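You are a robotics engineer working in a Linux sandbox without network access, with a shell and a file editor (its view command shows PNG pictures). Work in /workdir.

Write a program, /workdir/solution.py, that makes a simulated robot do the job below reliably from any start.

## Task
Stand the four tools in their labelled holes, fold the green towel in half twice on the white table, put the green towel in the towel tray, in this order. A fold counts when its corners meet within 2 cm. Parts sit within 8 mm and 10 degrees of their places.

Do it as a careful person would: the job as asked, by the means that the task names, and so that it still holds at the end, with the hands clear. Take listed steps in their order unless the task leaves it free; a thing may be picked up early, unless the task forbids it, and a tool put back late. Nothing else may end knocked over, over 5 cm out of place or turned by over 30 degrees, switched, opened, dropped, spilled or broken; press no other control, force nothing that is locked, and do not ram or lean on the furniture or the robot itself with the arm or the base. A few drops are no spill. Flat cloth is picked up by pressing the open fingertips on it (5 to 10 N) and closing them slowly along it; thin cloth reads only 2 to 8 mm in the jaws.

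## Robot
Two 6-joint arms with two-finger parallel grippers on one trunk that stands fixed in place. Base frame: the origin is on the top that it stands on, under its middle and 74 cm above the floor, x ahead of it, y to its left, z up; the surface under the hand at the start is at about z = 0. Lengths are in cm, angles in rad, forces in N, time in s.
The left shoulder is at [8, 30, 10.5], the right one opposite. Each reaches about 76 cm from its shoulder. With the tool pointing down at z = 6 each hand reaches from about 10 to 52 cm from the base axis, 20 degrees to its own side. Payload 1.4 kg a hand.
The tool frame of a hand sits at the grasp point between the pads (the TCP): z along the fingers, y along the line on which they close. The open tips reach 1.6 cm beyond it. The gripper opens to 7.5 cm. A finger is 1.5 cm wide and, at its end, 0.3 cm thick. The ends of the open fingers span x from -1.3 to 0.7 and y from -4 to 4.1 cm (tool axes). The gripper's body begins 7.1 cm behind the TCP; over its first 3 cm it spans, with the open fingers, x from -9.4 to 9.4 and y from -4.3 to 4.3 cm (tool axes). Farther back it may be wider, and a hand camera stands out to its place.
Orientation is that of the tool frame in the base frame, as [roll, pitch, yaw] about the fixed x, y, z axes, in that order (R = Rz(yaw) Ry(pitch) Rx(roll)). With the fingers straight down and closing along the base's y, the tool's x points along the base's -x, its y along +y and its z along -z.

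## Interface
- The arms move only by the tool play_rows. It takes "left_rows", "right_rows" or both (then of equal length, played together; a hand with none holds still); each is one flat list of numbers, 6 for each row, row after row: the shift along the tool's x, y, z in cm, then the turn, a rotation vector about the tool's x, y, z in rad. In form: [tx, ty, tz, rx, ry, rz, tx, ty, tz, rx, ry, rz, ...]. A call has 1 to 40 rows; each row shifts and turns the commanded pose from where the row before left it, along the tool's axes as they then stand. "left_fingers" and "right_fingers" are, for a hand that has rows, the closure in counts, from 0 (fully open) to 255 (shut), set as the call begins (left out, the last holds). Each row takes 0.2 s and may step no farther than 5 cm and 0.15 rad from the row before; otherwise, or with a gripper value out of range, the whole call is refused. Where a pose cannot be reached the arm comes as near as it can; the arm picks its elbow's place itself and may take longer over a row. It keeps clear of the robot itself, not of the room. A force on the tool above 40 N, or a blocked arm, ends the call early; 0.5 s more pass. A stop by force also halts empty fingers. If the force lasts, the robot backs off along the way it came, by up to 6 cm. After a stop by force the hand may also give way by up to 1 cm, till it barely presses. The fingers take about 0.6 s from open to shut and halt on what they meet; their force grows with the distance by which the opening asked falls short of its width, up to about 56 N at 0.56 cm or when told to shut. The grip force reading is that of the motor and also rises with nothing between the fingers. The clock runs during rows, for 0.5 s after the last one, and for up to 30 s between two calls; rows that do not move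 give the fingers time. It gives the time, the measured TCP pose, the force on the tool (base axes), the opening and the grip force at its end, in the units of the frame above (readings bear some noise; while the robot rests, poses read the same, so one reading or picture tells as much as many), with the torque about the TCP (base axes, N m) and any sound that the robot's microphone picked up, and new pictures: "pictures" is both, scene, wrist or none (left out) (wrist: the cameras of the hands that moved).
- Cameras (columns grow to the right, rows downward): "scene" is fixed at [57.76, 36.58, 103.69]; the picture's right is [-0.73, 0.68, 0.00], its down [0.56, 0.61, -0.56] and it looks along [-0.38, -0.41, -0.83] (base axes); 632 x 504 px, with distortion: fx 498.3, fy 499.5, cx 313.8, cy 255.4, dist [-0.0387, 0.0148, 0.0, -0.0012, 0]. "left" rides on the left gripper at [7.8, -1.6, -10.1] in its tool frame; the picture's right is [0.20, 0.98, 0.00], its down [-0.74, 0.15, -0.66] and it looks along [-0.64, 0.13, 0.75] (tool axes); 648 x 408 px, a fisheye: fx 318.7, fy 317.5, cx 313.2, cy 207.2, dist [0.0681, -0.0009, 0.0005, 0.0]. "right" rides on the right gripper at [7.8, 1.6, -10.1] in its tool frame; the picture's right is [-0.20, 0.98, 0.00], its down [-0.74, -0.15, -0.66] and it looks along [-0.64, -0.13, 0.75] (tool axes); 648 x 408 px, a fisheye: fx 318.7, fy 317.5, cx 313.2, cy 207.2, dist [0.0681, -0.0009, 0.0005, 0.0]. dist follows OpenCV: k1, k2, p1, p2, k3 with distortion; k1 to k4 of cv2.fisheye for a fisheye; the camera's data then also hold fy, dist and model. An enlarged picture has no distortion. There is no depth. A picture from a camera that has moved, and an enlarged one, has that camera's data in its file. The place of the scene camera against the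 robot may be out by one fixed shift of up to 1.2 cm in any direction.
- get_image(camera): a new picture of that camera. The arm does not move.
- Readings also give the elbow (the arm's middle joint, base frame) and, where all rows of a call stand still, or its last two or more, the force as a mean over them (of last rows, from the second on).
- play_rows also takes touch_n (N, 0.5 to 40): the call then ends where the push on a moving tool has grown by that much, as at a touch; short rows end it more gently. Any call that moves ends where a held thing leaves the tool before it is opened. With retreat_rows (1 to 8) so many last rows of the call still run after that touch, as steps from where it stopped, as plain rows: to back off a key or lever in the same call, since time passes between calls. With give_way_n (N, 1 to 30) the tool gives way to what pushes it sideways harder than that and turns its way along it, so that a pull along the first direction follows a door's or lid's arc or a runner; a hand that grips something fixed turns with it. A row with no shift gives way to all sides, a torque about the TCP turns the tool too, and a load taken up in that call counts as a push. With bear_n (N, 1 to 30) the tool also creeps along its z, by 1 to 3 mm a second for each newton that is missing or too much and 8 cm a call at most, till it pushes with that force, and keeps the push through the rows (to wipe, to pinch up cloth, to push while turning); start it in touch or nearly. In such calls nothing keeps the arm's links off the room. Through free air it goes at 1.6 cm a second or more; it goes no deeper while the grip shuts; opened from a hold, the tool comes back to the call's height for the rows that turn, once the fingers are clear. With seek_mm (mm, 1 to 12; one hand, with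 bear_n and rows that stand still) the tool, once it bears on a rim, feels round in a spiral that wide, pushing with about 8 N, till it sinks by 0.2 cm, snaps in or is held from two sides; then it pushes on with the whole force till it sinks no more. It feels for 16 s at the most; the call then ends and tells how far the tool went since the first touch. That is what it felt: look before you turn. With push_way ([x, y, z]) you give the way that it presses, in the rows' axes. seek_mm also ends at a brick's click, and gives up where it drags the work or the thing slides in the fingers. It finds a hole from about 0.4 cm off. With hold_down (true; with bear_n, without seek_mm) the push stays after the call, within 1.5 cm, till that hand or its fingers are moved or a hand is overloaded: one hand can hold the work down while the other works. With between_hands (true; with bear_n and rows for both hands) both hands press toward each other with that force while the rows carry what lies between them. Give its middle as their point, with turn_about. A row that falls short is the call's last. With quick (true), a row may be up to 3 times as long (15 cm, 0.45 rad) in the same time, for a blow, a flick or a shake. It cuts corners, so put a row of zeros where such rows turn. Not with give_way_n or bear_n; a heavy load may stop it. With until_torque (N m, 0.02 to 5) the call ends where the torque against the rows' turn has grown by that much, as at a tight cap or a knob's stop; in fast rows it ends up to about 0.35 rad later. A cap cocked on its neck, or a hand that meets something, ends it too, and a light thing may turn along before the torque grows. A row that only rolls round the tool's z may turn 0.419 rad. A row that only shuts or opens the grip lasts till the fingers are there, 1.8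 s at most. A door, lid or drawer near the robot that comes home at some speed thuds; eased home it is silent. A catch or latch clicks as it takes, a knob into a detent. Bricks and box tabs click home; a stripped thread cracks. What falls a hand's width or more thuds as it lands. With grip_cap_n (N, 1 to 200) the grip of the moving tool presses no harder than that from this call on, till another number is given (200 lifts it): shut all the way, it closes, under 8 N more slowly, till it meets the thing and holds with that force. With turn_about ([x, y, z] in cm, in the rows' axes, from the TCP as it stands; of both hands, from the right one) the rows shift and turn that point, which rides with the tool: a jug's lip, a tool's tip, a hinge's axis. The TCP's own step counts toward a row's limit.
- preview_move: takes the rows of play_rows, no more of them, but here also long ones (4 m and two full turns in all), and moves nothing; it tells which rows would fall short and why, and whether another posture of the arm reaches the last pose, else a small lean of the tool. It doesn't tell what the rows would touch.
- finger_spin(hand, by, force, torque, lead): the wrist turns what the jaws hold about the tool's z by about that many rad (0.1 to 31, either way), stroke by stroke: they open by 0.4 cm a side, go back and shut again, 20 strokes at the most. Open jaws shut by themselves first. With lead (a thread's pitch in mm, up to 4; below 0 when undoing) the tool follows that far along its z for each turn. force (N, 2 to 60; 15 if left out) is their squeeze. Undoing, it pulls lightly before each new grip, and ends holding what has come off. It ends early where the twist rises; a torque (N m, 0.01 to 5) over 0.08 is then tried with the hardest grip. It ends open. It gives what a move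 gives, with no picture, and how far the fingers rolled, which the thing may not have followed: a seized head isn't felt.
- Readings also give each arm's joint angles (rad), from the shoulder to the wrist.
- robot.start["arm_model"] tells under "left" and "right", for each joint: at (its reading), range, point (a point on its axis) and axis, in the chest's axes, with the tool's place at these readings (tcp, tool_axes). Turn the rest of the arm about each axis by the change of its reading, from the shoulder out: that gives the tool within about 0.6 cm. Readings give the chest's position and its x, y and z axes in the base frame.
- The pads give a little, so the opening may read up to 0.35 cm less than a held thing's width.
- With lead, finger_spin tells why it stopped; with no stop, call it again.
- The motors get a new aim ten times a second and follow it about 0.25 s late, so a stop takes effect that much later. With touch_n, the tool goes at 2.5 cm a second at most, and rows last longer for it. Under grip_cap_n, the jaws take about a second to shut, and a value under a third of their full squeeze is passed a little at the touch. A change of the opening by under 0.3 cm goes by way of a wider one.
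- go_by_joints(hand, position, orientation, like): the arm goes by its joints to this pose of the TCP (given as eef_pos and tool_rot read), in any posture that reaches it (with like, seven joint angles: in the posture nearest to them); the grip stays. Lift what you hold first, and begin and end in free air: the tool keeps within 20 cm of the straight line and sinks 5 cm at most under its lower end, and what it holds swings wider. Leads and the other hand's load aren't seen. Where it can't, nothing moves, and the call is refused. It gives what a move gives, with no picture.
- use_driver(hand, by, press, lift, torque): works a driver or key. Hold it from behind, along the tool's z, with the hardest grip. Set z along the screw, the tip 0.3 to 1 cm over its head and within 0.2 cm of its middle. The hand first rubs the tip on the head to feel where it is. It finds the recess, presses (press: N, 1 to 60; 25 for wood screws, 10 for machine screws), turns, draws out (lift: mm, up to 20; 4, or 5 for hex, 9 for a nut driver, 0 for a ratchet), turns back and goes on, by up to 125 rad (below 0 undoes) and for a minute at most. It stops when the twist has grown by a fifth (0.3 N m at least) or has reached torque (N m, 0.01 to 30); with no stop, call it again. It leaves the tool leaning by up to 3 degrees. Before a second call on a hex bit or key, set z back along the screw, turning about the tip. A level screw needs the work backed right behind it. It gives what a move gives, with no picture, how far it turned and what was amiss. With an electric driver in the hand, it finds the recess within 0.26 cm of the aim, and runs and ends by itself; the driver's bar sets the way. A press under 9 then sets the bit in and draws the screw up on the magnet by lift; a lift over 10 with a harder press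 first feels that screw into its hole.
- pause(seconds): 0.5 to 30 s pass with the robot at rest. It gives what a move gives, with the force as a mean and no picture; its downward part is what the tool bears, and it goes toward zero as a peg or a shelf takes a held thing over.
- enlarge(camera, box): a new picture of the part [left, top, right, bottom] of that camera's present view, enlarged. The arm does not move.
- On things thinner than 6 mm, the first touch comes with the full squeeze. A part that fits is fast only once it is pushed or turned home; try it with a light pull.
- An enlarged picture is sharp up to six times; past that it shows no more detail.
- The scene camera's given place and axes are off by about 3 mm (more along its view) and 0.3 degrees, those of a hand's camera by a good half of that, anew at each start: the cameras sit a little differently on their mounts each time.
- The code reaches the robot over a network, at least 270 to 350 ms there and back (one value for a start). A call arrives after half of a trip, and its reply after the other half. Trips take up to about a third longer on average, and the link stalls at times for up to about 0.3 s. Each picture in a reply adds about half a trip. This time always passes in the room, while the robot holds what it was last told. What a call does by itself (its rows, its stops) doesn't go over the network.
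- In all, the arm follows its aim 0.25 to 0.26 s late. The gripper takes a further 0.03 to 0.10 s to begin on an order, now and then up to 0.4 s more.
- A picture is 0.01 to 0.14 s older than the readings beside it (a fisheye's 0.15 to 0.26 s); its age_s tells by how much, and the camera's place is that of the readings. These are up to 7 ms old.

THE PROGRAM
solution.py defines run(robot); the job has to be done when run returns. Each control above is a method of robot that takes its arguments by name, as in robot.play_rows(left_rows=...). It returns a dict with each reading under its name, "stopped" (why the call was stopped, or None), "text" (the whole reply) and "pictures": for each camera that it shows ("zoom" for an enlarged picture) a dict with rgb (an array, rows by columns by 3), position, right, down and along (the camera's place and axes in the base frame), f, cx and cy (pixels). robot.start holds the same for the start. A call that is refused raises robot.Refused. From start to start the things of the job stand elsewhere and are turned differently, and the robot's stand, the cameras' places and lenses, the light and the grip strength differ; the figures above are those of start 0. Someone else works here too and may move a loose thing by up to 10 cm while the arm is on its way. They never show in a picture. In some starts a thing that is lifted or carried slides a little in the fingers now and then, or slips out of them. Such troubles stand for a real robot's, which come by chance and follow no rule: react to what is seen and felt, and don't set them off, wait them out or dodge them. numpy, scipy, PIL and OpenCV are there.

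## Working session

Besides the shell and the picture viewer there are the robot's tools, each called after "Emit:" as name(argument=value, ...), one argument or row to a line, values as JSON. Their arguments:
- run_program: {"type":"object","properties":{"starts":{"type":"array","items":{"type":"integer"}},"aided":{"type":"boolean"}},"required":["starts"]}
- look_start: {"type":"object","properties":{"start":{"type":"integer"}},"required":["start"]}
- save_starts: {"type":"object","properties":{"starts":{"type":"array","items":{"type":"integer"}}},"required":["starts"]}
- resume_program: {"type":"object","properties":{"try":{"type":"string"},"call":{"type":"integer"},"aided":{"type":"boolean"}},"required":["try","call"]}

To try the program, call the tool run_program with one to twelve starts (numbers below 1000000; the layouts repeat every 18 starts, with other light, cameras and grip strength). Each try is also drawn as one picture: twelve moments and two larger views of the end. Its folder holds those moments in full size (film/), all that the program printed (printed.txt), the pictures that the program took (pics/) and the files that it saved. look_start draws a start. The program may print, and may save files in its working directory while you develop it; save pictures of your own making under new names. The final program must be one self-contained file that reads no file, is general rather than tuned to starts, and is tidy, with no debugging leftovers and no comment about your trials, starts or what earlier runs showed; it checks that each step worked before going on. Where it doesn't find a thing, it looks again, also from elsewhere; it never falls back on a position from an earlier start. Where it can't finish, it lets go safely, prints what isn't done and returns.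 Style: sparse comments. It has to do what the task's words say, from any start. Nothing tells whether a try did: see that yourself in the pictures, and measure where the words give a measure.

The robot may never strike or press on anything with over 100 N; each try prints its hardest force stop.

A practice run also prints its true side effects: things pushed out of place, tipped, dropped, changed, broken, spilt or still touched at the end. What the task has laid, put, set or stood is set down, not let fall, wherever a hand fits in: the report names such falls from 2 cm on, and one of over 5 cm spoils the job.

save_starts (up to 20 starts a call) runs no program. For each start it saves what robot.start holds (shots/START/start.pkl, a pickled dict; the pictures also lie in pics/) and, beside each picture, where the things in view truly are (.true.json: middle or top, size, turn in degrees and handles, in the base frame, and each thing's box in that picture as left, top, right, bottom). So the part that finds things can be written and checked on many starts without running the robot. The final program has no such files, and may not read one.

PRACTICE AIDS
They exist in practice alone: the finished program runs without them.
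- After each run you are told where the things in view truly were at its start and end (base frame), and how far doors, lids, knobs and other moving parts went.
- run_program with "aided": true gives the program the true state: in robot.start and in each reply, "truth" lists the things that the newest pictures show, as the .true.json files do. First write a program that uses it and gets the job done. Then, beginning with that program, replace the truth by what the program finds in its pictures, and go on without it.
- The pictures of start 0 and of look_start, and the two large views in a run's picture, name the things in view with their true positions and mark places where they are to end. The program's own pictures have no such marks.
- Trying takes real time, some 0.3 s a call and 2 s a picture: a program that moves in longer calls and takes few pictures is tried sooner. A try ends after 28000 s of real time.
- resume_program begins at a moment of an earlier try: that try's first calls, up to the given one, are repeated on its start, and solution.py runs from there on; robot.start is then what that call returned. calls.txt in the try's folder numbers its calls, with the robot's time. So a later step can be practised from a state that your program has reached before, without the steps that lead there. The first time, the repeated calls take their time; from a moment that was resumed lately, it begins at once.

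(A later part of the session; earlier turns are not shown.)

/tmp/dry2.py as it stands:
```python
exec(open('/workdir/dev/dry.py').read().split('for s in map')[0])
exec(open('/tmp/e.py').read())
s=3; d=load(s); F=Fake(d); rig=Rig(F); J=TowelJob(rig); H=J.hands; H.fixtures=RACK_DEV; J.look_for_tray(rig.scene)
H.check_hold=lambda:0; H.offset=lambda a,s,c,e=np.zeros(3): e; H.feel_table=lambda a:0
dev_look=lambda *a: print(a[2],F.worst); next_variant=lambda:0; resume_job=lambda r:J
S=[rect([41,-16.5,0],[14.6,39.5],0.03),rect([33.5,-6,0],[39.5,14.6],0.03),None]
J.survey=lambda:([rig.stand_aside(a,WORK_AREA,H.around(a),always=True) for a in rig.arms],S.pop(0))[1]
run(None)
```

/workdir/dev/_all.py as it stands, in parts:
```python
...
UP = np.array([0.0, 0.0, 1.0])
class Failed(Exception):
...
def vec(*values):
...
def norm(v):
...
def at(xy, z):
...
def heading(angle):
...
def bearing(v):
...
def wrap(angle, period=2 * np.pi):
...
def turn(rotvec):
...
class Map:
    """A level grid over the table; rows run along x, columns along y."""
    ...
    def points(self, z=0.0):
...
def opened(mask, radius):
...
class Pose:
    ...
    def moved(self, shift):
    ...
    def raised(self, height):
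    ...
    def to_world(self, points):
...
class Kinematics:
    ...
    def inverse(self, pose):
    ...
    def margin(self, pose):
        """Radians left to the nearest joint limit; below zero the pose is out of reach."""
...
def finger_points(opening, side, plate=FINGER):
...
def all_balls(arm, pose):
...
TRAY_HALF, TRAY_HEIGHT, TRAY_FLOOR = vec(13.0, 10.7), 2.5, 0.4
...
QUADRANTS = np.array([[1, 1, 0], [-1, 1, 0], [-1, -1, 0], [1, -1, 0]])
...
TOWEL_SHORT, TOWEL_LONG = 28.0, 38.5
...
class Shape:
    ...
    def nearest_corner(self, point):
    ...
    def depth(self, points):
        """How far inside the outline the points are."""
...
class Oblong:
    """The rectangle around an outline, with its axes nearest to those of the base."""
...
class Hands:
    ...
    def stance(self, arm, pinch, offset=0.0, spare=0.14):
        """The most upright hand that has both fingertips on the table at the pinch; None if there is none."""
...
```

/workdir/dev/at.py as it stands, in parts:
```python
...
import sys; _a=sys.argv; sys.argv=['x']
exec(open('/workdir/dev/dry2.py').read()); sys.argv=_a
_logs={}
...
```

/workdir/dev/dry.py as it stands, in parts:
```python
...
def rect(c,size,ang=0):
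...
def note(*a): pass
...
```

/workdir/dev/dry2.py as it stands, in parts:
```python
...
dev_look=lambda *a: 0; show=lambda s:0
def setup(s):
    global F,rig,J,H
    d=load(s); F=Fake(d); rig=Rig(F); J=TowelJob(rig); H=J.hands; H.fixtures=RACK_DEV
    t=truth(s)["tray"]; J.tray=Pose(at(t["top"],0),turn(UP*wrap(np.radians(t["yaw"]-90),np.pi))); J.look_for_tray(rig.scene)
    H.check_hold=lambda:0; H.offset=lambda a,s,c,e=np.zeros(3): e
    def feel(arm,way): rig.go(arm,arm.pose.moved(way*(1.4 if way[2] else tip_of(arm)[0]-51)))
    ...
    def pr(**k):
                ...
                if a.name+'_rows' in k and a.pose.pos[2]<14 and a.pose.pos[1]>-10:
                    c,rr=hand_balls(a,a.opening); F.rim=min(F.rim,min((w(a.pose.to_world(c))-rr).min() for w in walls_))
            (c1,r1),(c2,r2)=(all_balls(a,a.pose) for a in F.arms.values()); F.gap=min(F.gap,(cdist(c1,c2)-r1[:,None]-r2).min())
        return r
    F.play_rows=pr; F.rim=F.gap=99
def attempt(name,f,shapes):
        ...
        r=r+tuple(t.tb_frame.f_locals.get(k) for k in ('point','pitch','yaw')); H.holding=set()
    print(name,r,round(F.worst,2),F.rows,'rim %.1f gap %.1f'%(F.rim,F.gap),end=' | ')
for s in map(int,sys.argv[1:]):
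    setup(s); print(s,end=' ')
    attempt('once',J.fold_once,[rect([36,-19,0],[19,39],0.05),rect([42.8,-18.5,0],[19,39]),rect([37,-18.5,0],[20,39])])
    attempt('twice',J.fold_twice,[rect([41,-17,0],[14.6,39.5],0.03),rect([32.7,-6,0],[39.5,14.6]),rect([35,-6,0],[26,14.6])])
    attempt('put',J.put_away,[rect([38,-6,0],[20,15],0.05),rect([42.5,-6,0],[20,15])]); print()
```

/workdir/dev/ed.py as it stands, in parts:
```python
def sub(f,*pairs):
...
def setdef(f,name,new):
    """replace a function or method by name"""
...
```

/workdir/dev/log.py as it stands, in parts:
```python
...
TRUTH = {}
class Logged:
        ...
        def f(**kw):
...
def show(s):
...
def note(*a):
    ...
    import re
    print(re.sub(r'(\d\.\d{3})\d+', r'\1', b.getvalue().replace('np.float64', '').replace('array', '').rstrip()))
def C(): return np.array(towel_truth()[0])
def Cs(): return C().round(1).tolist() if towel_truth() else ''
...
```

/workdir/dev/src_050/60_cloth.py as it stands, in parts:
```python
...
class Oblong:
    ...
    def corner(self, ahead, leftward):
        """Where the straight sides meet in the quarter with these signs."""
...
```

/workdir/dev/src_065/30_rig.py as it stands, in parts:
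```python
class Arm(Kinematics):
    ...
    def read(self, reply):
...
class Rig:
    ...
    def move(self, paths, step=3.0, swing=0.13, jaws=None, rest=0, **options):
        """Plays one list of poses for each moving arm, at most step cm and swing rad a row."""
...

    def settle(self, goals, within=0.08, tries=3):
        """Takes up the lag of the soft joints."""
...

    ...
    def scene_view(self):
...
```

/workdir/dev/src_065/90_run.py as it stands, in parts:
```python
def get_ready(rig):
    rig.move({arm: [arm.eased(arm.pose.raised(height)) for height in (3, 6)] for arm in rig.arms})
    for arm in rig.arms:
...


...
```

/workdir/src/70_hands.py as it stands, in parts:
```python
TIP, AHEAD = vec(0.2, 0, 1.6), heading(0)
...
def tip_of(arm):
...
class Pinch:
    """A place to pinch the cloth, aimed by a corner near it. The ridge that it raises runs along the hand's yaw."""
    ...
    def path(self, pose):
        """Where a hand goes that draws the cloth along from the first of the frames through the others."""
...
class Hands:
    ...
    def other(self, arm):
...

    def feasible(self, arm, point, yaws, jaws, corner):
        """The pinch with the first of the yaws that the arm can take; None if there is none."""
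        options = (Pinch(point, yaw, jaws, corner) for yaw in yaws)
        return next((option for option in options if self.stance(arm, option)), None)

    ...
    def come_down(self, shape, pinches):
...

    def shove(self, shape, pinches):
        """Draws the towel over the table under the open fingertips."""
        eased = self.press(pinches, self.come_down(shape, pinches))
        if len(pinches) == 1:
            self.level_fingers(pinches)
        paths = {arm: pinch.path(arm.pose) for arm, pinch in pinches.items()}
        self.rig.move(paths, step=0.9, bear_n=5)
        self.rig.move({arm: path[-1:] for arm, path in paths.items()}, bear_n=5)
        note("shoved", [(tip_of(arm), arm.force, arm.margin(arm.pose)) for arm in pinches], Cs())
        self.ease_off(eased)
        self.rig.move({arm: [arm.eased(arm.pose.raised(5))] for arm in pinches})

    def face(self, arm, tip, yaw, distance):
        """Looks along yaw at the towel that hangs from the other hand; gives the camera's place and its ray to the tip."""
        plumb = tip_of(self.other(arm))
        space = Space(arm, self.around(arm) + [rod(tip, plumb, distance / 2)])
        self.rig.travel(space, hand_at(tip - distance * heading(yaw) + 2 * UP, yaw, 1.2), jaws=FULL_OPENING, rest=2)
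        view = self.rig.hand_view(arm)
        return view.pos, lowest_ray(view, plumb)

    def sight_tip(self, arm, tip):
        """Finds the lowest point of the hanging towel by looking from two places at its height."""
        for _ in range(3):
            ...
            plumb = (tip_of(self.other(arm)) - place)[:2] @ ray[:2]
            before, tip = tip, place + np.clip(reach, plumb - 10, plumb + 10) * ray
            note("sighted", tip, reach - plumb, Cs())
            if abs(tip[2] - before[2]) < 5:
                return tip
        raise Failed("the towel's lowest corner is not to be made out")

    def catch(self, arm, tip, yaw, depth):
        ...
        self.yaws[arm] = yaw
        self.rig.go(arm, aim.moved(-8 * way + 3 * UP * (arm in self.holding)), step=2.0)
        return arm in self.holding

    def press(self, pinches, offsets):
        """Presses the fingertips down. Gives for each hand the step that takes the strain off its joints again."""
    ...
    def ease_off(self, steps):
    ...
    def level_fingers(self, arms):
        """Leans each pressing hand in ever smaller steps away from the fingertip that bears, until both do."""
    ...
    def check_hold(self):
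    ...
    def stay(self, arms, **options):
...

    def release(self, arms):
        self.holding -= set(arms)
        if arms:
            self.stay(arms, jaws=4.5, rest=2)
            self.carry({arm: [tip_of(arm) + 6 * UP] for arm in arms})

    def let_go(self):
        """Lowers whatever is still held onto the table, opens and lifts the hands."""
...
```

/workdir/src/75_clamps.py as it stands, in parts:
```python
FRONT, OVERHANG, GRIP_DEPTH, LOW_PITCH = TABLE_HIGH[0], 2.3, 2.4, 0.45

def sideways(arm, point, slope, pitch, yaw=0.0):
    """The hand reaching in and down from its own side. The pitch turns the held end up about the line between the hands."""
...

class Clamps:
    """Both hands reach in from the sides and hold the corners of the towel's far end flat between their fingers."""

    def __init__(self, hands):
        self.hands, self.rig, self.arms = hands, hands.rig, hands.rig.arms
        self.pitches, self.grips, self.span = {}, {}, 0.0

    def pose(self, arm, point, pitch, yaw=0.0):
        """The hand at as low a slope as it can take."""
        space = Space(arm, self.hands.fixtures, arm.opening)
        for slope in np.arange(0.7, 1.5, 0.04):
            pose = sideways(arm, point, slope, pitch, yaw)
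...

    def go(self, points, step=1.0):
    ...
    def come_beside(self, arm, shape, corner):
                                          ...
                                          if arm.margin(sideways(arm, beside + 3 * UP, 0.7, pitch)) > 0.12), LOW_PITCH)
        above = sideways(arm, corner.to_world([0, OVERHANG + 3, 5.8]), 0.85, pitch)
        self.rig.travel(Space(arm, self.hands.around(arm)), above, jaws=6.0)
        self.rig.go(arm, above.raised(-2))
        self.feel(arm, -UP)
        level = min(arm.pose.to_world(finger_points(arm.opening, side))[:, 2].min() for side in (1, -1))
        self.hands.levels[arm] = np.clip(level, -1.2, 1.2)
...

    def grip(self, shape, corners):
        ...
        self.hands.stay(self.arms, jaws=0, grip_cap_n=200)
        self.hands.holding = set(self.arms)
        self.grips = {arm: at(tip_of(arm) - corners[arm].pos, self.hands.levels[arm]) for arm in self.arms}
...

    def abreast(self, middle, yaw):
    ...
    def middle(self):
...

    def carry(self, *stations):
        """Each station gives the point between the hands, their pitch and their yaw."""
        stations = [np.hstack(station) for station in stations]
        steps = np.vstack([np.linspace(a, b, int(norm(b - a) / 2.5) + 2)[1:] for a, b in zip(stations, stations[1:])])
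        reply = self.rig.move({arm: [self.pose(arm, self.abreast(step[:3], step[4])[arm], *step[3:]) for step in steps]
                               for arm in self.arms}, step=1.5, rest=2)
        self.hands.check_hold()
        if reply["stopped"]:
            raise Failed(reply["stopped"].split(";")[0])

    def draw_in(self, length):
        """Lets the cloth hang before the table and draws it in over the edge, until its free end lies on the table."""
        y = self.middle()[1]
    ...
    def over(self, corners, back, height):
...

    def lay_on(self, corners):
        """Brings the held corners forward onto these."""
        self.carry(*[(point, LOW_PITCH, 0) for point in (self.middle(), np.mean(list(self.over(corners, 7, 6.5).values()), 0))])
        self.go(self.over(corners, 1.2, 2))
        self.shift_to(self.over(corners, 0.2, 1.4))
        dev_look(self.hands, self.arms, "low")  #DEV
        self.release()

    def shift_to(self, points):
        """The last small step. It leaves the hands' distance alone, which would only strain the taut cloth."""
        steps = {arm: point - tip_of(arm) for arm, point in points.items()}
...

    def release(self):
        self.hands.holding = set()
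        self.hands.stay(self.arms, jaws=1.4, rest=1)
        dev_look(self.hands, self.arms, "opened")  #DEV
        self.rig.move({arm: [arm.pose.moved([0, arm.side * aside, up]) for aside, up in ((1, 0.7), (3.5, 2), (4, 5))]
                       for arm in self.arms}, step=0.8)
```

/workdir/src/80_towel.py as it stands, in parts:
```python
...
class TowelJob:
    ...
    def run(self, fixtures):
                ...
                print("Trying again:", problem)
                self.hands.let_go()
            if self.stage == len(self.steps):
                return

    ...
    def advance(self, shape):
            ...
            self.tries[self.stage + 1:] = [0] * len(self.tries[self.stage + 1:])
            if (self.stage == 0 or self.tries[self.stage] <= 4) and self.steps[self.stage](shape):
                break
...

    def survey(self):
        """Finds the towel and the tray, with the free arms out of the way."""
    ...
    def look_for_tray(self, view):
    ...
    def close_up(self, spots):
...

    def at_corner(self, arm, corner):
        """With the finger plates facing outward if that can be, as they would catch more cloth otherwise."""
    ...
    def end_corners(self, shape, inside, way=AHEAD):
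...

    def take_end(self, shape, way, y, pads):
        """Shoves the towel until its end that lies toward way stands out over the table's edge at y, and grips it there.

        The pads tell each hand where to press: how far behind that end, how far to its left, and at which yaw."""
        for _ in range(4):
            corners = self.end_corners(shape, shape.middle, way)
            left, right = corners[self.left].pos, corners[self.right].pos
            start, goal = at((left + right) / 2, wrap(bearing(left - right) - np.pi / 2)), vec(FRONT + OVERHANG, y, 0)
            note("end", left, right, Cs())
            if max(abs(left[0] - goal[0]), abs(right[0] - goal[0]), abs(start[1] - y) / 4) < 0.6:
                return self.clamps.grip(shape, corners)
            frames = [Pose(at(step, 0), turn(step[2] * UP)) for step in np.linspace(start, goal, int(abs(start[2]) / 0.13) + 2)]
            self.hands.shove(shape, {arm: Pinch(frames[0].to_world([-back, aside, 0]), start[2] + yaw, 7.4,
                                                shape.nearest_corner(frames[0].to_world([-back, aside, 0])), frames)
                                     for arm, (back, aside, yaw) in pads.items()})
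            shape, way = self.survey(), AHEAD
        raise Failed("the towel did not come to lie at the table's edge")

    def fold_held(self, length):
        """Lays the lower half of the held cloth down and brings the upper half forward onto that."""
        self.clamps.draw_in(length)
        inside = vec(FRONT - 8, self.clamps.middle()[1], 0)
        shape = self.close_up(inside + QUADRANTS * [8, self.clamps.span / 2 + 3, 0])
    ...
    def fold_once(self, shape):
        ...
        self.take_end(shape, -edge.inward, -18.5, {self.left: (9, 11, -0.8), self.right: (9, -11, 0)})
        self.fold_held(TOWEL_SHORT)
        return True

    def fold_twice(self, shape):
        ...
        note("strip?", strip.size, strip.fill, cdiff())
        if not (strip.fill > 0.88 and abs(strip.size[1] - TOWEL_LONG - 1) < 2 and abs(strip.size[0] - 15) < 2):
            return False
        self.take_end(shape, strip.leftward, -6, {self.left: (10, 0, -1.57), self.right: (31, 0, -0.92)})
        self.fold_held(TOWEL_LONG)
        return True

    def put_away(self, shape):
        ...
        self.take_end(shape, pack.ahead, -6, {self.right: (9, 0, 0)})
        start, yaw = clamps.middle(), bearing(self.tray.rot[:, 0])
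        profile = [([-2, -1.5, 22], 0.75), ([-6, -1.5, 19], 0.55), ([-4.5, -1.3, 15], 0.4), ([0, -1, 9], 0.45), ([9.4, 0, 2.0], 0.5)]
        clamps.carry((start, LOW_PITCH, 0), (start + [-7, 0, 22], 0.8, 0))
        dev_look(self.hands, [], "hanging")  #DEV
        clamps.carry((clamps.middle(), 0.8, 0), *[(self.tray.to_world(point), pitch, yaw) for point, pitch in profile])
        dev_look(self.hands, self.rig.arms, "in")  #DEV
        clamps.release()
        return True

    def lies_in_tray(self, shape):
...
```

```bash
cd /workdir && cp -r src dev/src_067
python3 - <<'E'
exec(open('/workdir/dev/ed.py').read())
sub('30_rig.py','''    def settle(self''','''    def lift(self, arms, height, **options):
        self.move({arm: [arm.eased(arm.pose.raised(part * height)) or arm.pose for part in (0.5, 1)] for arm in arms}, **options)

    def settle(self''')
sub('90_run.py','rig.move({arm: [arm.eased(arm.pose.raised(height)) for height in (3, 6)] for arm in rig.arms})','rig.lift(rig.arms, 6)')
setdef('70_hands.py','shove','''
    def shove(self, shape, pinches):
        """Draws the towel over the table under the open fingertips. The joints' lag is taken back before they lift."""
        eased = self.press(pinches, self.come_down(shape, pinches))
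        if len(pinches) == 1:
            self.level_fingers(pinches)
        paths, strains = {arm: pinch.path(arm.pose) for arm, pinch in pinches.items()}, dict.fromkeys(pinches, 0.0)
        self.rig.move(paths, step=0.9, bear_n=5)
        for _ in range(4):
            lags = {arm: at(path[-1].pos - arm.pose.pos, 0) for arm, path in paths.items()}
            note("lag", list(lags.values()))
            if max(map(norm, lags.values())) < 0.3:
                break
            self.rig.move({arm: [arm.pose.moved(lag)] for arm, lag in lags.items()}, bear_n=5)
            strains = {arm: strains[arm] + lags[arm] for arm in pinches}
        note("shoved", [(tip_of(arm), arm.force, arm.margin(arm.pose)) for arm in pinches], Cs())
        self.rig.move({arm: [arm.pose.moved(0.3 * UP - strain)] for arm, strain in strains.items()})
        self.ease_off(eased)
        self.rig.lift(pinches, 5)
''')
setdef('70_hands.py','release','''
    def release(self, arms):
        self.holding -= set(arms)
        if arms:
            self.stay(arms, jaws=4.5, rest=2)
            self.rig.lift(arms, 6)
''')
sub('70_hands.py','aim.moved(-8 * way + 3 * UP * (arm in self.holding))','aim.moved(3 * UP - 8 * way if arm in self.holding else -12 * way)',
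'''            before, tip = tip, place + np.clip(reach, plumb - 10, plumb + 10) * ray
            note("sighted", tip, reach - plumb, Cs())
            if abs(tip[2] - before[2]) < 5:
                return tip
''','''            seen = place + np.clip(reach, plumb - 10, plumb + 10) * ray
            note("sighted", seen, reach - plumb, Cs())
            if seen[2] < tip[2] + 5:
                return seen
            self.carry({self.other(arm): [tip_of(self.other(arm)) - (seen - tip) * UP]}, rest=3)
''',
'"""Finds the lowest point of the hanging towel by looking from two places at its height."""','"""Finds the lowest point of the hanging towel from two places, lowering the towel until it is about at tip."""')
setdef('75_clamps.py','carry','''
    def carry(self, *stations):
        """Each station gives the point between the hands, their pitch and their yaw."""
        stations = [np.hstack(station) for station in [(self.middle(), *self.attitude), *stations]]
        steps = np.vstack([np.linspace(a, b, int(norm(b - a) / 2.5) + 2)[1:] for a, b in zip(stations, stations[1:])])
        reply = self.rig.move({arm: [self.pose(arm, self.abreast(step[:3], step[4])[arm], *step[3:]) for step in steps]
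                               for arm in self.arms}, step=1.5, rest=2)
        self.attitude = min(steps, key=lambda step: norm(step[:3] - self.middle()))[3:]
        self.hands.check_hold()
        if reply["stopped"]:
            raise Failed(reply["stopped"].split(";")[0])
''')
setdef('75_clamps.py','draw_in','''
    def draw_in(self, length, y):
        """Lets the cloth hang before the table and draws it in over the edge, until its free end lies on the table."""
        self.carry(([FRONT + 5, y, length + 0.7], 1.5, 0))
        dev_look(self.hands, [], "hanging")  #DEV
        self.carry(([FRONT + 5, y, length - 10], 1.4, 0), ([FRONT - 10, y, 0.45 * length], 1.1, 0),
                   ([FRONT + 1 - 0.76 * length, y, 0.43 * length], LOW_PITCH, 0))
        dev_look(self.hands, [], "drawn in")  #DEV
''')
setdef('75_clamps.py','lay_on','''
    def lay_on(self, corners):
        """Brings the held corners forward onto these."""
        self.carry((np.mean(list(self.over(corners, 7, 6.5).values()), 0), LOW_PITCH, 0))
        self.go(self.over(corners, 1.2, 2))
        self.shift_to(self.over(corners, 0.2, 1.4))
        dev_look(self.hands, self.arms, "low")  #DEV
        self.release()
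        self.stroke()
''')
setdef('75_clamps.py','release','''
    def release(self):
        self.hands.holding, self.shut = set(), False
        self.hands.stay(self.arms, jaws=1.4, rest=1)
        self.opened = {arm: arm.pose for arm in self.arms}
        self.rig.move({arm: [arm.pose.moved([0, arm.side * aside, up]) for aside, up in ((1, 0.7), (3, 2))]
                       for arm in self.arms}, step=0.8)
        self.rig.lift(self.arms, 4, jaws=4.0, step=0.8)
        dev_look(self.hands, self.arms, "opened")  #DEV

    def stroke(self):
        """Strokes outward over the corners, which the fingers have bent up."""
        self.rig.move({arm: [pose.moved([0, arm.side * aside, up]) for aside, up in ((2, 3.5), (-1, 3), (-1, -0.2), (1.2, -0.7), (1.5, 2))]
                       for arm, pose in self.opened.items()}, step=0.8, jaws=0.4)
        self.rig.lift(self.arms, 3, jaws=4.0)
        dev_look(self.hands, self.arms, "stroked")  #DEV

    def let_go(self):
        """Draws whatever is still held onto the table and releases it."""
        if self.shut:
            self.hands.holding = set()
            with suppress(Failed):
                self.carry(([36, min(self.middle()[1], -6), max(self.middle()[2] / 2, 8)], 0.8, 0),
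                           ([30, min(self.middle()[1], -6), 3], LOW_PITCH, 0))
            self.release()
''')
sub('75_clamps.py','self.pitches, self.grips, self.span = {}, {}, 0.0','self.pitches, self.grips, self.span, self.attitude, self.shut = {}, {}, 0.0, None, False',
'self.hands.holding = set(self.arms)','self.hands.holding, self.attitude, self.shut = set(self.arms), (LOW_PITCH, 0), True',
'TABLE_HIGH[0], 2.3, 2.4, 0.45','TABLE_HIGH[0], 2.1, 2.2, 0.45')
sub('80_towel.py','''                self.hands.let_go()
''','''                self.clamps.let_go()
                self.hands.let_go()
''',
'''            if (self.stage == 0 or''','''            if self.stage < 2 and shape.rim[:, 0].max() > FRONT - 1.5:
                shape = self.pull_back(shape)
            if (self.stage == 0 or''',
'''    def at_corner(self''','''    def pull_back(self, shape):
        """Shoves the towel away from the table's edge."""
        frames = [Pose(x * AHEAD, np.eye(3)) for x in (shape.rim[:, 0].max(), FRONT - 7)]
        spots = Map([20, -45], [FRONT - 4, 10], 1.0).points()
        for spot in sorted(spots[shape.depth(spots) > 2], key=lambda spot: norm(spot - shape.middle)):
            pinch = self.hands.feasible(self.right, spot, [0, -0.5], 7.4, shape.nearest_corner(spot), frames)
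            if pinch:
                self.hands.shove(shape, {self.right: pinch})
                return self.survey()
        return shape

    def at_corner(self''')
sub('70_hands.py','def feasible(self, arm, point, yaws, jaws, corner):','def feasible(self, arm, point, yaws, *details):','Pinch(point, yaw, jaws, corner) for','Pinch(point, yaw, *details) for')
setdef('80_towel.py','take_end','''
    def take_end(self, shape, way, y, pads):
        """Shoves the towel until its end that lies toward way stands out over the table's edge at y, and grips it there.

        The pads tell each hand where to press: how far behind that end, how far to its left, and at which yaw."""
        goal = vec(FRONT + OVERHANG, y, 0)
        for slack in (0.5, 0.6, 0.8, 1.0):
            corners = self.end_corners(shape, shape.middle, way)
            left, right = corners[self.left].pos, corners[self.right].pos
            wide = norm(left - right) > TOWEL_SHORT
            start = at((left + right) / 2, wrap(bearing(left - right) - np.pi / 2) if wide else bearing(way))
            note("end", left, right, start, Cs())
            if abs(start - goal) @ [1, 0, 14 if wide else 4] < slack and abs(start[1] - y) < 2.5:
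                return self.clamps.grip(shape, corners)
            frames = [Pose(at(step, 0), turn(step[2] * UP)) for step in np.linspace(start, goal, int(abs(start[2]) / 0.13) + 2)]
            self.hands.shove(shape, {arm: Pinch(frames[0].to_world([-back, aside, 0]), start[2] + yaw, 7.4,
                                                shape.nearest_corner(frames[0].to_world([-back, aside, 0])), frames)
                                     for arm, (back, aside, yaw) in pads.items()})
            shape = self.survey()
            way = AHEAD if wide else Oblong(shape).ahead
        raise Failed("the towel did not come to lie at the table's edge")
''')
setdef('80_towel.py','fold_held','''
    def lower_half(self, length, y):
        """Lays the lower half of the held cloth down. Gives its corners, and whether they lie as flat cloth would."""
        clamps, inside = self.clamps, vec(FRONT - 10, y, 0)
        for _ in range(2):
            clamps.draw_in(length, y)
            shape = self.close_up(inside + QUADRANTS * [10, clamps.span / 2 + 3, 0])
            show(shape)  #DEV
            corners = self.end_corners(shape, inside)
            errors = [corner.pos + clamps.grips[arm] - [FRONT - 3, tip_of(arm)[1], 0] for arm, corner in corners.items()]
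            note("lower", [corner.pos for corner in corners.values()], errors)
            if np.abs(errors).max() < 2.0:
                return corners, True
        return corners, False
''')
sub('80_towel.py','''        self.fold_held(TOWEL_SHORT)
''','''        corners, flat = self.lower_half(TOWEL_SHORT, -18.5)
        if not flat:
            self.clamps.carry(([37, -18.5, 2.5], LOW_PITCH, 0))
            self.clamps.release()
            raise Failed("the towel did not come to lie flat")
        self.clamps.lay_on(corners)
''','''        self.fold_held(TOWEL_LONG)
''','''        self.clamps.lay_on(self.lower_half(TOWEL_LONG, -6)[0])
''',
'''        if not (strip.fill > 0.88 and abs(strip.size[1] - TOWEL_LONG - 1) < 2 and abs(strip.size[0] - 15) < 2):
            return False
        self.take_end(shape, strip.leftward, -6, {self.left: (10, 0, -1.57), self.right: (31, 0, -0.92)})''',
'''        width, length = sorted(strip.size[:2])
        if not (strip.fill > 0.92 and 38 < length < 41.5 and 13.9 < width < 16.2):
            return False
        way = strip.leftward if strip.size[1] == length else strip.ahead
        self.take_end(shape, way, -6, {self.right: (32, 0, -0.92), self.left: (10, 0, -1.57)})''',
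'clamps.carry((start, LOW_PITCH, 0), (start + [-7, 0, 22], 0.8, 0))','clamps.carry((clamps.middle() + [-7, 0, 22], 0.8, 0))\n        self.look_for_tray(self.rig.scene_view())\n        yaw = bearing(self.tray.rot[:, 0])\n        note("tray", self.tray.pos, yaw, TRUTH.get("tray", {}).get("top"))',
'        start, yaw = clamps.middle(), bearing(self.tray.rot[:, 0])\n','',
'clamps.carry((clamps.middle(), 0.8, 0), *[','clamps.carry(*[',
'''        clamps.release()
        return True''','''        clamps.release()
        clamps.stroke()
        return True''')
E
python3 - <<'E'
s=open('/workdir/dev/dry2.py').read()
s=s[:s.index("for s in map(int,sys.argv[1:]):\n    setup")]+'''for s in map(int,sys.argv[1:]):
    setup(s); print(s,end=' ')
    attempt('once',J.fold_once,[rect([36,-19,0],[19,39],0.05),rect([43.8,-18.5,0],[19,39]),rect([42.8,-18.5,0],[19,39]),rect([37.5,-18.5,0],[20,39])])
    attempt('short',J.fold_once,[rect([42.8,-18.5,0],[19,39]),rect([34,-18.5,0],[20,39]),rect([34,-18.5,0],[20,39])])
    attempt('twice',J.fold_twice,[rect([41,-17,0],[14.6,39.5],0.03),rect([30.7,-5,0],[39.5,14.6],-.05),rect([33.7,-7,0],[39.5,14.6],.05),rect([32.5,-6,0],[39.5,14.6]),rect([35,-6,0],[26,14.6])])
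    attempt('back',lambda s:J.pull_back(s) is not s,[rect([44,-17,0],[16,41],0.2),None])
    attempt('back',lambda s:J.pull_back(s) is not s,[rect([32.5,-6,0],[39.5,14.6]),None])
    for L,y,sh in ((28,-18.5,rect([42.8,-18.5,0],[19,39])),(38.5,-6,rect([32.5,-6,0],[39.5,14.6]))):
        attempt('letgo',lambda s:(J.clamps.grip(s,J.end_corners(s,s.middle)),J.clamps.carry(([55,y,L],1.5,0)),J.clamps.let_go(),J.clamps.middle())[-1],[sh])
    attempt('put',J.put_away,[rect([38,-6,0],[20,15],0.05),rect([42.3,-6,0],[20,15])]); print()
'''
open('/workdir/dev/dry2.py','w').write(s)
E
python3 dev/dry2.py 3 9 14 | tr '|' '\n'
```

```text
3 once True 0.05 649 rim 1.6 gap 6.5 
 short (Failed('the towel did not come to lie flat'), [], None, None, None) 0.08 397 rim 1.6 gap 30.4 
 twice True -0.05 926 rim 1.9 gap -0.3 
 back True 0.16 80 rim 99.0 gap 38.9 
 back True 0.16 79 rim 9.3 gap 26.5 
 letgo [ 30.05 -18.55   8.96] 0.05 271 rim 1.5 gap 30.4 
 letgo [30. -6.  9.] 0.16 300 rim 1.8 gap 6.0 
 put True 0.09 442 rim 0.1 gap 6.4 
 
9 once True 0.05 695 rim 1.0 gap 6.7 
 short (Failed('the towel did not come to lie flat'), [], None, None, None) 0.08 402 rim 1.5 gap 30.4 
 twice True -0.05 1006 rim 1.4 gap -0.3 
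 back True 0.16 87 rim 99.0 gap 35.4 
 back True 0.16 91 rim 8.5 gap 29.5 
 letgo [ 30.05 -18.55   8.96] 0.05 282 rim 1.5 gap 30.4 
 letgo [30. -6.  9.] 0.16 313 rim 1.6 gap 6.0 
 put True 0.09 459 rim 0.2 gap 6.4 
 
14 once True 0.05 656 rim 0.6 gap 6.7 
 short (Failed('the towel did not come to lie flat'), [], None, None, None) 0.08 397 rim 0.6 gap 30.4 
 twice True -0.05 924 rim 0.6 gap -0.3 
 back True 0.16 80 rim 99.0 gap 38.9 
 back True 0.16 79 rim 6.6 gap 26.5 
 letgo [ 30.05 -18.55   8.96] 0.05 273 rim 0.6 gap 30.4 
 letgo [30. -6.  9.] 0.16 300 rim 0.6 gap 6.0 
 put True 0.09 437 rim 0.1 gap 6.4 
 
```

```bash
cd /workdir && python3 - <<'E'
s=open('/workdir/dev/dry2.py').read()
s=s.replace("F.rim=min(F.rim,min((w(a.pose.to_world(c))-rr).min() for w in walls_))","v=min((w(a.pose.to_world(c))-rr).min() for w in walls_); F.rim,F.rimat=min((F.rim,F.rimat),(v,where()))")
s=s.replace("F.gap=min(F.gap,(cdist(c1,c2)-r1[:,None]-r2).min())","F.gap,F.gapat=min((F.gap,F.gapat),((cdist(c1,c2)-r1[:,None]-r2).min(),where()))")
s=s.replace("F.play_rows=pr; F.rim=F.gap=99","F.play_rows=pr; F.rim=F.gap=99; F.rimat=F.gapat=''")
s=s.replace("'rim %.1f gap %.1f'%(F.rim,F.gap)","'rim %.1f %s gap %.1f %s'%(F.rim,F.rimat,F.gap,F.gapat)")
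s=s.replace("def setup(s):","def where():\n    f=sys._getframe(); n=[]\n    while f: n.append(f.f_code.co_name); f=f.f_back\n    return '<'.join([x for x in n[4:] if x not in('go','travel','<module>','attempt')][:2])\ndef setup(s):")
open('/workdir/dev/dry2.py','w').write(s)
E
python3 dev/dry2.py 4 14 | tr '|' '\n'
```

```text
4 once True 0.05 654 rim 2.3 carry<draw_in gap 6.7 come_down<shove 
 short (Failed('the towel did not come to lie flat'), [], None, None, None) 0.08 397 rim 1.3 stay<release gap 30.4 grip<take_end 
 twice True -0.05 926 rim 2.7 carry<draw_in gap -0.3 come_down<shove 
 back True 0.16 80 rim 99.0 carry<draw_in gap 38.9 lift<shove 
 back True 0.16 79 rim 6.3 press<shove gap 26.5 come_down<shove 
 letgo [ 30.05 -18.55   8.96] 0.05 271 rim 1.9 stay<release gap 30.4 grip<<lambda> 
 letgo [30. -6.  9.] 0.16 298 rim 1.8 stay<release gap 6.0 grip<<lambda> 
 put True 0.09 433 rim 0.2 stroke<put_away gap 6.4 grip<take_end 
 
14 once True 0.05 656 rim 0.6 feel<come_beside gap 6.7 come_down<shove 
 short (Failed('the towel did not come to lie flat'), [], None, None, None) 0.08 397 rim 0.6 feel<come_beside gap 30.4 grip<take_end 
 twice True -0.05 924 rim 0.6 feel<come_beside gap -0.3 come_down<shove 
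 back True 0.16 80 rim 99.0 feel<come_beside gap 38.9 lift<shove 
 back True 0.16 79 rim 6.6 ease_off<shove gap 26.5 come_down<shove 
 letgo [ 30.05 -18.55   8.96] 0.05 273 rim 0.6 feel<come_beside gap 30.4 grip<<lambda> 
 letgo [30. -6.  9.] 0.16 300 rim 0.6 feel<come_beside gap 6.0 grip<<lambda> 
 put True 0.09 437 rim 0.1 stroke<put_away gap 6.4 grip<take_end 
 
```

```bash
cd /workdir && cat > /tmp/r.py <<'E'
import sys; sys.argv=['x']
exec(open('/workdir/dev/dry2.py').read())
setup(3); L,R=rig.arms
for a in rig.arms: a.opening=7.4
for lb,rb in ((10,32),(9,32),(8,33)):
  for yl,yr in ((-1.57,-.92),(-1.57,-.3),(-1.57,0.5),(-1.57,1.2),(-.8,1.2)):
    out=[]
    for dx,dy in ((0,0),(-2,1),(1.4,-1)):
      pl=H.stance(L,Pinch(vec(52.1-lb+dx,-6+dy,0),yl,7.4,None)); pr=H.stance(R,Pinch(vec(52.1-rb+dx,-6+dy,0),yr,7.4,None))
      if not(pl and pr): out.append((bool(pl),bool(pr))); continue
      (c1,r1),(c2,r2)=all_balls(L,pl),all_balls(R,pr); D=cdist(c1,c2)-r1[:,None]-r2; i,j=np.unravel_index(D.argmin(),D.shape)
      out.append((round(D.min(),1),c1[i].round(),c2[j].round()))
    print(lb,rb,yl,yr,out)
E
python3 /tmp/r.py | sed 's/np.float64//g; s/array//g'
```

```text
10 32 -1.57 -0.92 [((5.5), ([36., -9.,  8.]), ([ 31., -10.,   8.])), ((5.3), ([32.,  4., 27.]), ([24., -4., 18.])), ((5.5), ([ 38., -11.,   9.]), ([ 32., -11.,   8.]))]
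10 32 -1.57 -0.3 [((3.5), ([33.,  4., 26.]), ([28., -3., 18.])), ((3.3), ([32.,  4., 27.]), ([26., -2., 18.])), ((4.0), ([38.,  2., 26.]), ([30., -4., 18.]))]
10 32 -1.57 0.5 [((1.5), ([30.,  8., 27.]), ([27.,  1., 18.])), ((1.2), ([28.,  7., 27.]), ([25.,  2., 18.])), ((2.2), ([34.,  5., 26.]), ([29., -0., 18.]))]
10 32 -1.57 1.2 [((1.3), ([30.,  8., 27.]), ([25.,  3., 18.])), ((1.5), ([25., 11., 27.]), ([22.,  5., 18.])), ((1.5), ([30.,  8., 26.]), ([26.,  2., 18.]))]
10 32 -0.8 1.2 [((1.0), ([29.,  7., 27.]), ([25.,  3., 18.])), ((1.2), ([25., 11., 27.]), ([22.,  5., 18.])), ((0.9), ([29.,  7., 27.]), ([26.,  2., 18.]))]
9 32 -1.57 -0.92 [((6.5), ([ 37., -11.,   9.]), ([ 31., -10.,   8.])), ((5.7), ([29.,  8., 27.]), ([24., -4., 18.])), (False, True)]
9 32 -1.57 -0.3 [((4.4), ([34.,  5., 26.]), ([28., -3., 18.])), ((3.6), ([29.,  8., 27.]), ([26., -2., 18.])), (False, True)]
9 32 -1.57 0.5 [((2.3), ([30.,  9., 27.]), ([27.,  1., 18.])), ((1.5), ([29.,  8., 27.]), ([25.,  2., 18.])), (False, True)]
9 32 -1.57 1.2 [((2.0), ([30.,  9., 27.]), ([25.,  3., 18.])), ((1.6), ([26., 11., 27.]), ([22.,  5., 18.])), (False, True)]
9 32 -0.8 1.2 [((0.9), ([29.,  7., 27.]), ([25.,  3., 18.])), ((1.5), ([25., 11., 27.]), ([22.,  5., 18.])), ((1.1), ([29.,  8., 27.]), ([26.,  2., 18.]))]
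8 33 -1.57 -0.92 [((7.7), ([31.,  9., 26.]), ([25., -5., 18.])), ((6.5), ([30.,  8., 27.]), ([23., -4., 18.])), (False, True)]
8 33 -1.57 -0.3 [((5.3), ([31.,  9., 26.]), ([27., -3., 18.])), ((4.2), ([30.,  8., 27.]), ([25., -2., 18.])), (False, True)]
8 33 -1.57 0.5 [((2.8), ([31.,  9., 26.]), ([26.,  1., 18.])), ((2.3), ([30.,  8., 27.]), ([24.,  2., 18.])), (False, True)]
8 33 -1.57 1.2 [((2.8), ([27., 12., 27.]), ([23.,  3., 18.])), ((2.2), ([26., 11., 27.]), ([21.,  5., 18.])), (False, True)]
8 33 -0.8 1.2 [((1.7), ([30.,  8., 27.]), ([23.,  3., 18.])), ((2.1), ([25., 11., 27.]), ([21.,  5., 18.])), ((1.3), ([30.,  8., 26.]), ([25.,  2., 18.]))]
```

```bash
cd /workdir && cat > /tmp/r.py <<'E'
import sys; sys.argv=['x']
exec(open('/workdir/dev/dry2.py').read())
setup(3); L,R=rig.arms
_w=where
def where(): return _w()+str([(a.pose.pos.round().tolist(),a.inverse(a.pose).round(1).tolist()) for a in F.arms.values()])
def note(*a): print(*a) if a[0] in('route','end') else 0
attempt('twice',J.fold_twice,[rect([41,-17,0],[14.6,39.5],0.03),rect([30.7,-5,0],[39.5,14.6],-.05),rect([33.7,-7,0],[39.5,14.6],.05),rect([32.5,-6,0],[39.5,14.6]),rect([35,-6,0],[26,14.6])])
E
python3 /tmp/r.py | sed 's/np.float64//g; s/array//g'
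```

```text
end [33.04  2.56  0.  ] [47.65  2.95  0.  ] [40.35  2.75  1.6 ] 
end [50.81  1.37  0.  ] [ 50.03 -13.32   0.  ] [50.42 -5.98 -0.05] 
end [53.05  1.32  0.  ] [ 53.78 -13.3    0.  ] [53.41 -5.99  0.05] 
end [52.32  1.25  0.  ] [ 52.3  -13.43   0.  ] [52.31 -6.09  0.  ] 
twice True -0.04 929 rim 1.9 move<carry[([51.0, 0.0, 3.0], [-0.4, 0.7, -0.0, 0.1, 0.6, -0.4]), ([51.0, -12.0, 3.0], [0.1, 0.6, 0.1, 0.2, -0.8, 0.1])] gap -0.3 move<come_down[([40.0, -6.0, 7.0], [-0.9, 0.9, -0.7, 1.2, -0.1, 0.7]), ([19.0, -5.0, 7.0], [1.0, 0.0, 0.5, 1.1, 0.0, 1.7])] | 
```

```bash
cd /workdir && sed -i 's/^def where.*/def where():\n    (c1,r1),(c2,r2)=(all_balls(a,a.pose) for a in F.arms.values()); D=cdist(c1,c2)-r1[:,None]-r2; i,j=np.unravel_index(D.argmin(),D.shape); return str((c1[i].round(),r1[i],c2[j].round(),r2[j],[a.pose.pos.round() for a in F.arms.values()]))/' /tmp/r.py && python3 /tmp/r.py | sed 's/np.float64//g; s/array//g' | tail -1
```

```text
twice True -0.04 929 rim 1.9 (([51., -1.,  2.]), (0.0), ([ 51., -11.,   2.]), (0.0), [([51.,  0.,  3.]), ([ 51., -12.,   3.])]) gap -0.3 (([29.,  1., 29.]), (4.0), ([25., -3., 23.]), (4.5), [([40., -6.,  7.]), ([19., -5.,  7.])]) | 
```

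```bash
cd /workdir && python3 - <<'E'
exec(open('/workdir/dev/ed.py').read())
setdef('75_clamps.py','stroke','''
    def leave_flat(self, floor):
        """Lets go and pats down the corners, which the fingers have bent up."""
        yaw = self.attitude[1]
        spots = {arm: at(tip_of(arm), self.hands.levels[arm] + floor) for arm in self.arms}
        self.release()
        self.rig.move({arm: [self.pose(arm, spot + aside * arm.side * heading(yaw + np.pi / 2) + up * UP, LOW_PITCH, yaw, 0.95)
                             for aside, up in ((1, 5.5), (-1, 4), (0.8, 1.8), (0.9, 0))] for arm, spot in spots.items()},
                      step=1.0, jaws=0.4, rest=3)
        dev_look(self.hands, self.arms, "patting")  #DEV
        self.rig.lift(self.arms, 6, step=1.0)
        dev_look(self.hands, self.arms, "patted")  #DEV
''')
sub('75_clamps.py','''        self.release()
        self.stroke()
''','''        self.leave_flat(0)
''','        self.opened = {arm: arm.pose for arm in self.arms}\n','',
'def pose(self, arm, point, pitch, yaw=0.0):','def pose(self, arm, point, pitch, yaw=0.0, least=0.7):','np.arange(0.7, 1.5, 0.04)','np.arange(least, 1.5, 0.04)')
sub('80_towel.py','''        clamps.release()
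        clamps.stroke()
''','''        clamps.leave_flat(TRAY_FLOOR)
''','''        way = strip.leftward if strip.size[1] == length else strip.ahead
        self.take_end(shape, way, -6, {self.right: (32, 0, -0.92), self.left: (10, 0, -1.57)})''',
'''        if strip.size[1] == length:
            start = at(strip.pose.to_world([0, length / 2, 0]), bearing(strip.leftward))
            shape = self.shove(shape, start, vec(FRONT - 0.5, -6, 0), {self.left: (9, 0, -1.57), self.right: (30, 0, -0.92)})
        self.take_end(shape, Oblong(shape).ahead, -6, {self.right: (14, 0, 0)})''',
'''            frames = [Pose(at(step, 0), turn(step[2] * UP)) for step in np.linspace(start, goal, int(abs(start[2]) / 0.13) + 2)]
            self.hands.shove(shape, {arm: Pinch(frames[0].to_world([-back, aside, 0]), start[2] + yaw, 7.4,
                                                shape.nearest_corner(frames[0].to_world([-back, aside, 0])), frames)
                                     for arm, (back, aside, yaw) in pads.items()})
            shape = self.survey()
''','''            shape = self.shove(shape, start, goal, pads)
''',
'''    def take_end(self, shape, way, y, pads):
        """Shoves the towel until its end that lies toward way stands out over the table's edge at y, and grips it there.

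        The pads tell each hand where to press: how far behind that end, how far to its left, and at which yaw."""
''','''    def shove(self, shape, start, goal, pads):
        """Shoves the towel from start to goal, each given as x, y and yaw, and finds it again.

        The pads tell each hand where to press: how far behind start, how far to its left, and at which yaw."""
        frames = [Pose(at(step, 0), turn(step[2] * UP)) for step in np.linspace(start, goal, int(abs(start[2]) / 0.13) + 2)]
        spots = {arm: frames[0].to_world([-back, aside, 0]) for arm, (back, aside, _) in pads.items()}
        self.hands.shove(shape, {arm: Pinch(spot, start[2] + pads[arm][2], 7.4, shape.nearest_corner(spot), frames)
                                 for arm, spot in spots.items()})
        return self.survey()

    def take_end(self, shape, way, y, pads):
        """Shoves the towel until its end that lies toward way stands out over the table's edge at y, and grips it there."""
''')
s=open('/workdir/dev/dry2.py').read().replace("rect([30.7,-5,0],[39.5,14.6],-.05)","rect([29.7,-5,0],[39.5,14.6],-.05)"); open('/workdir/dev/dry2.py','w').write(s)
E
python3 dev/dry2.py 4 14 9 | tr '|' '\n' | grep -v "back\|letgo\|short"
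```

```text
4 once True 0.05 657 rim 1.9 leave_flat<lay_on gap 6.7 come_down<shove 
 twice True 0.05 812 rim 2.1 leave_flat<lay_on gap 3.9 shove<shove 
 put True 0.09 434 rim 0.7 leave_flat<put_away gap 6.4 grip<take_end 
 
14 once True 0.05 659 rim 0.6 feel<come_beside gap 6.7 come_down<shove 
 twice True 0.05 812 rim 0.6 feel<come_beside gap 3.9 shove<shove 
 put (Failed("out of the right hand's reach"), ['leave_flat', 'pose'], array([44.08, 17.04,  4.59]), 0.45, np.float64(0.31000000000000005)) 0.09 351 rim 0.6 feel<come_beside gap 6.4 grip<take_end 
 
9 once True 0.05 697 rim 1.2 leave_flat<lay_on gap 6.7 come_down<shove 
 twice True 0.05 866 rim 1.2 leave_flat<lay_on gap 3.9 shove<shove 
 put True 0.09 460 rim 0.7 leave_flat<put_away gap 6.4 grip<take_end 
 
```

```bash
cd /workdir && python3 - <<'E'
exec(open('/workdir/dev/ed.py').read())
sub('75_clamps.py','yaw=0.0, least=0.7):','yaw=0.0, wanted=0.7):','for slope in np.arange(least, 1.5, 0.04):','for slope in sorted(np.arange(0.7, 1.5, 0.04), key=lambda slope: abs(slope - wanted)):',
'"""The hand at as low a slope as it can take."""','"""The hand at the slope nearest to the wanted one that it can take."""',
'above = sideways(arm, corner.to_world([0, OVERHANG + 3, 5.8]), 0.85, pitch)','above = self.pose(arm, corner.to_world([0, OVERHANG + 3, 5.8]), pitch, wanted=1.0)',
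'self.rig.go(arm, above.raised(-2))','self.rig.go(arm, above.raised(1.4 - lowest_tip(above, arm.opening)))',
'level = min(arm.pose.to_world(finger_points(arm.opening, side))[:, 2].min() for side in (1, -1))','level = lowest_tip(arm.pose, arm.opening)',
'''class Clamps:''','''def lowest_tip(pose, opening):
    return min(pose.to_world(finger_points(opening, side))[:, 2].min() for side in (1, -1))


class Clamps:''')
E
python3 dev/dry2.py 0 1 2 3 4 5 6 7 8 > /tmp/a.txt & python3 dev/dry2.py 9 10 11 12 13 14 15 16 17 > /tmp/b.txt; wait; cat /tmp/a.txt /tmp/b.txt | awk -F'|' '{print $1,$3,$8}' | sed 's/gap [^ ]* [^ ]*//g'
```

```text
0 once True 0.06 666 rim 2.6 carry<draw_in    twice True 0.07 848 rim 2.7 carry<draw_in    put True 0.1 457 rim 0.5 leave_flat<put_away  
1 once True 0.06 660 rim 3.7 carry<draw_in    twice True 0.07 815 rim 3.7 feel<come_beside    put True 0.1 443 rim 0.5 leave_flat<put_away  
2 once True 0.06 696 rim 2.5 carry<draw_in    twice True 0.07 870 rim 2.6 carry<draw_in    put True 0.1 465 rim 0.5 leave_flat<put_away  
3 once True 0.06 653 rim 1.4 carry<draw_in    twice True 0.07 814 rim 1.7 carry<draw_in    put True 0.1 444 rim 0.5 leave_flat<put_away  
4 once True 0.06 658 rim 1.7 leave_flat<lay_on    twice True 0.07 815 rim 1.9 leave_flat<lay_on    put True 0.1 433 rim 0.5 leave_flat<put_away  
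5 once True 0.06 653 rim 2.4 carry<draw_in    twice True 0.07 815 rim 2.4 feel<come_beside    put True 0.1 443 rim 0.5 leave_flat<put_away  
6 once True 0.06 658 rim 2.6 feel<come_beside    twice True 0.07 815 rim 2.4 feel<come_beside    put True 0.1 442 rim 0.5 leave_flat<put_away  
7 once True 0.06 660 rim 3.1 carry<draw_in    twice True 0.07 815 rim 3.2 carry<draw_in    put True 0.1 443 rim 0.5 leave_flat<put_away  
8 once True 0.06 651 rim 2.2 feel<come_beside    twice True 0.07 815 rim 2.2 feel<come_beside    put True 0.1 444 rim 0.5 leave_flat<put_away  
9 once True 0.06 697 rim 0.9 leave_flat<lay_on    twice True 0.07 869 rim 0.9 leave_flat<lay_on    put True 0.1 459 rim 0.5 leave_flat<put_away  
10 once True 0.06 692 rim 1.3 leave_flat<lay_on    twice True 0.07 856 rim 1.7 leave_flat<lay_on    put True 0.1 455 rim 0.5 leave_flat<put_away  
11 once True 0.06 653 rim 3.2 carry<draw_in    twice True 0.07 813 rim 3.2 carry<draw_in    put True 0.1 444 rim 0.5 leave_flat<put_away  
12 once True 0.06 660 rim 2.3 carry<draw_in    twice True 0.07 815 rim 2.4 carry<draw_in    put True 0.1 435 rim 0.5 leave_flat<put_away  
13 once True 0.06 651 rim 3.7 carry<draw_in    twice True 0.07 815 rim 3.7 carry<draw_in    put True 0.1 448 rim 0.5 leave_flat<put_away  
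14 once True 0.06 658 rim 0.6 feel<come_beside    twice True 0.07 815 rim 0.5 feel<come_beside    put True 0.1 439 rim 0.5 leave_flat<put_away  
15 once True 0.06 653 rim 1.6 carry<draw_in    twice True 0.07 815 rim 1.8 carry<draw_in    put True 0.1 441 rim 0.5 leave_flat<put_away  
16 once True 0.06 660 rim 0.5 leave_flat<lay_on    twice True 0.07 814 rim 0.8 leave_flat<lay_on    put True 0.1 437 rim 0.5 leave_flat<put_away  
17 once True 0.06 651 rim 2.1 carry<draw_in    twice True 0.07 815 rim 2.2 carry<draw_in    put True 0.1 439 rim 0.5 leave_flat<put_away  
```

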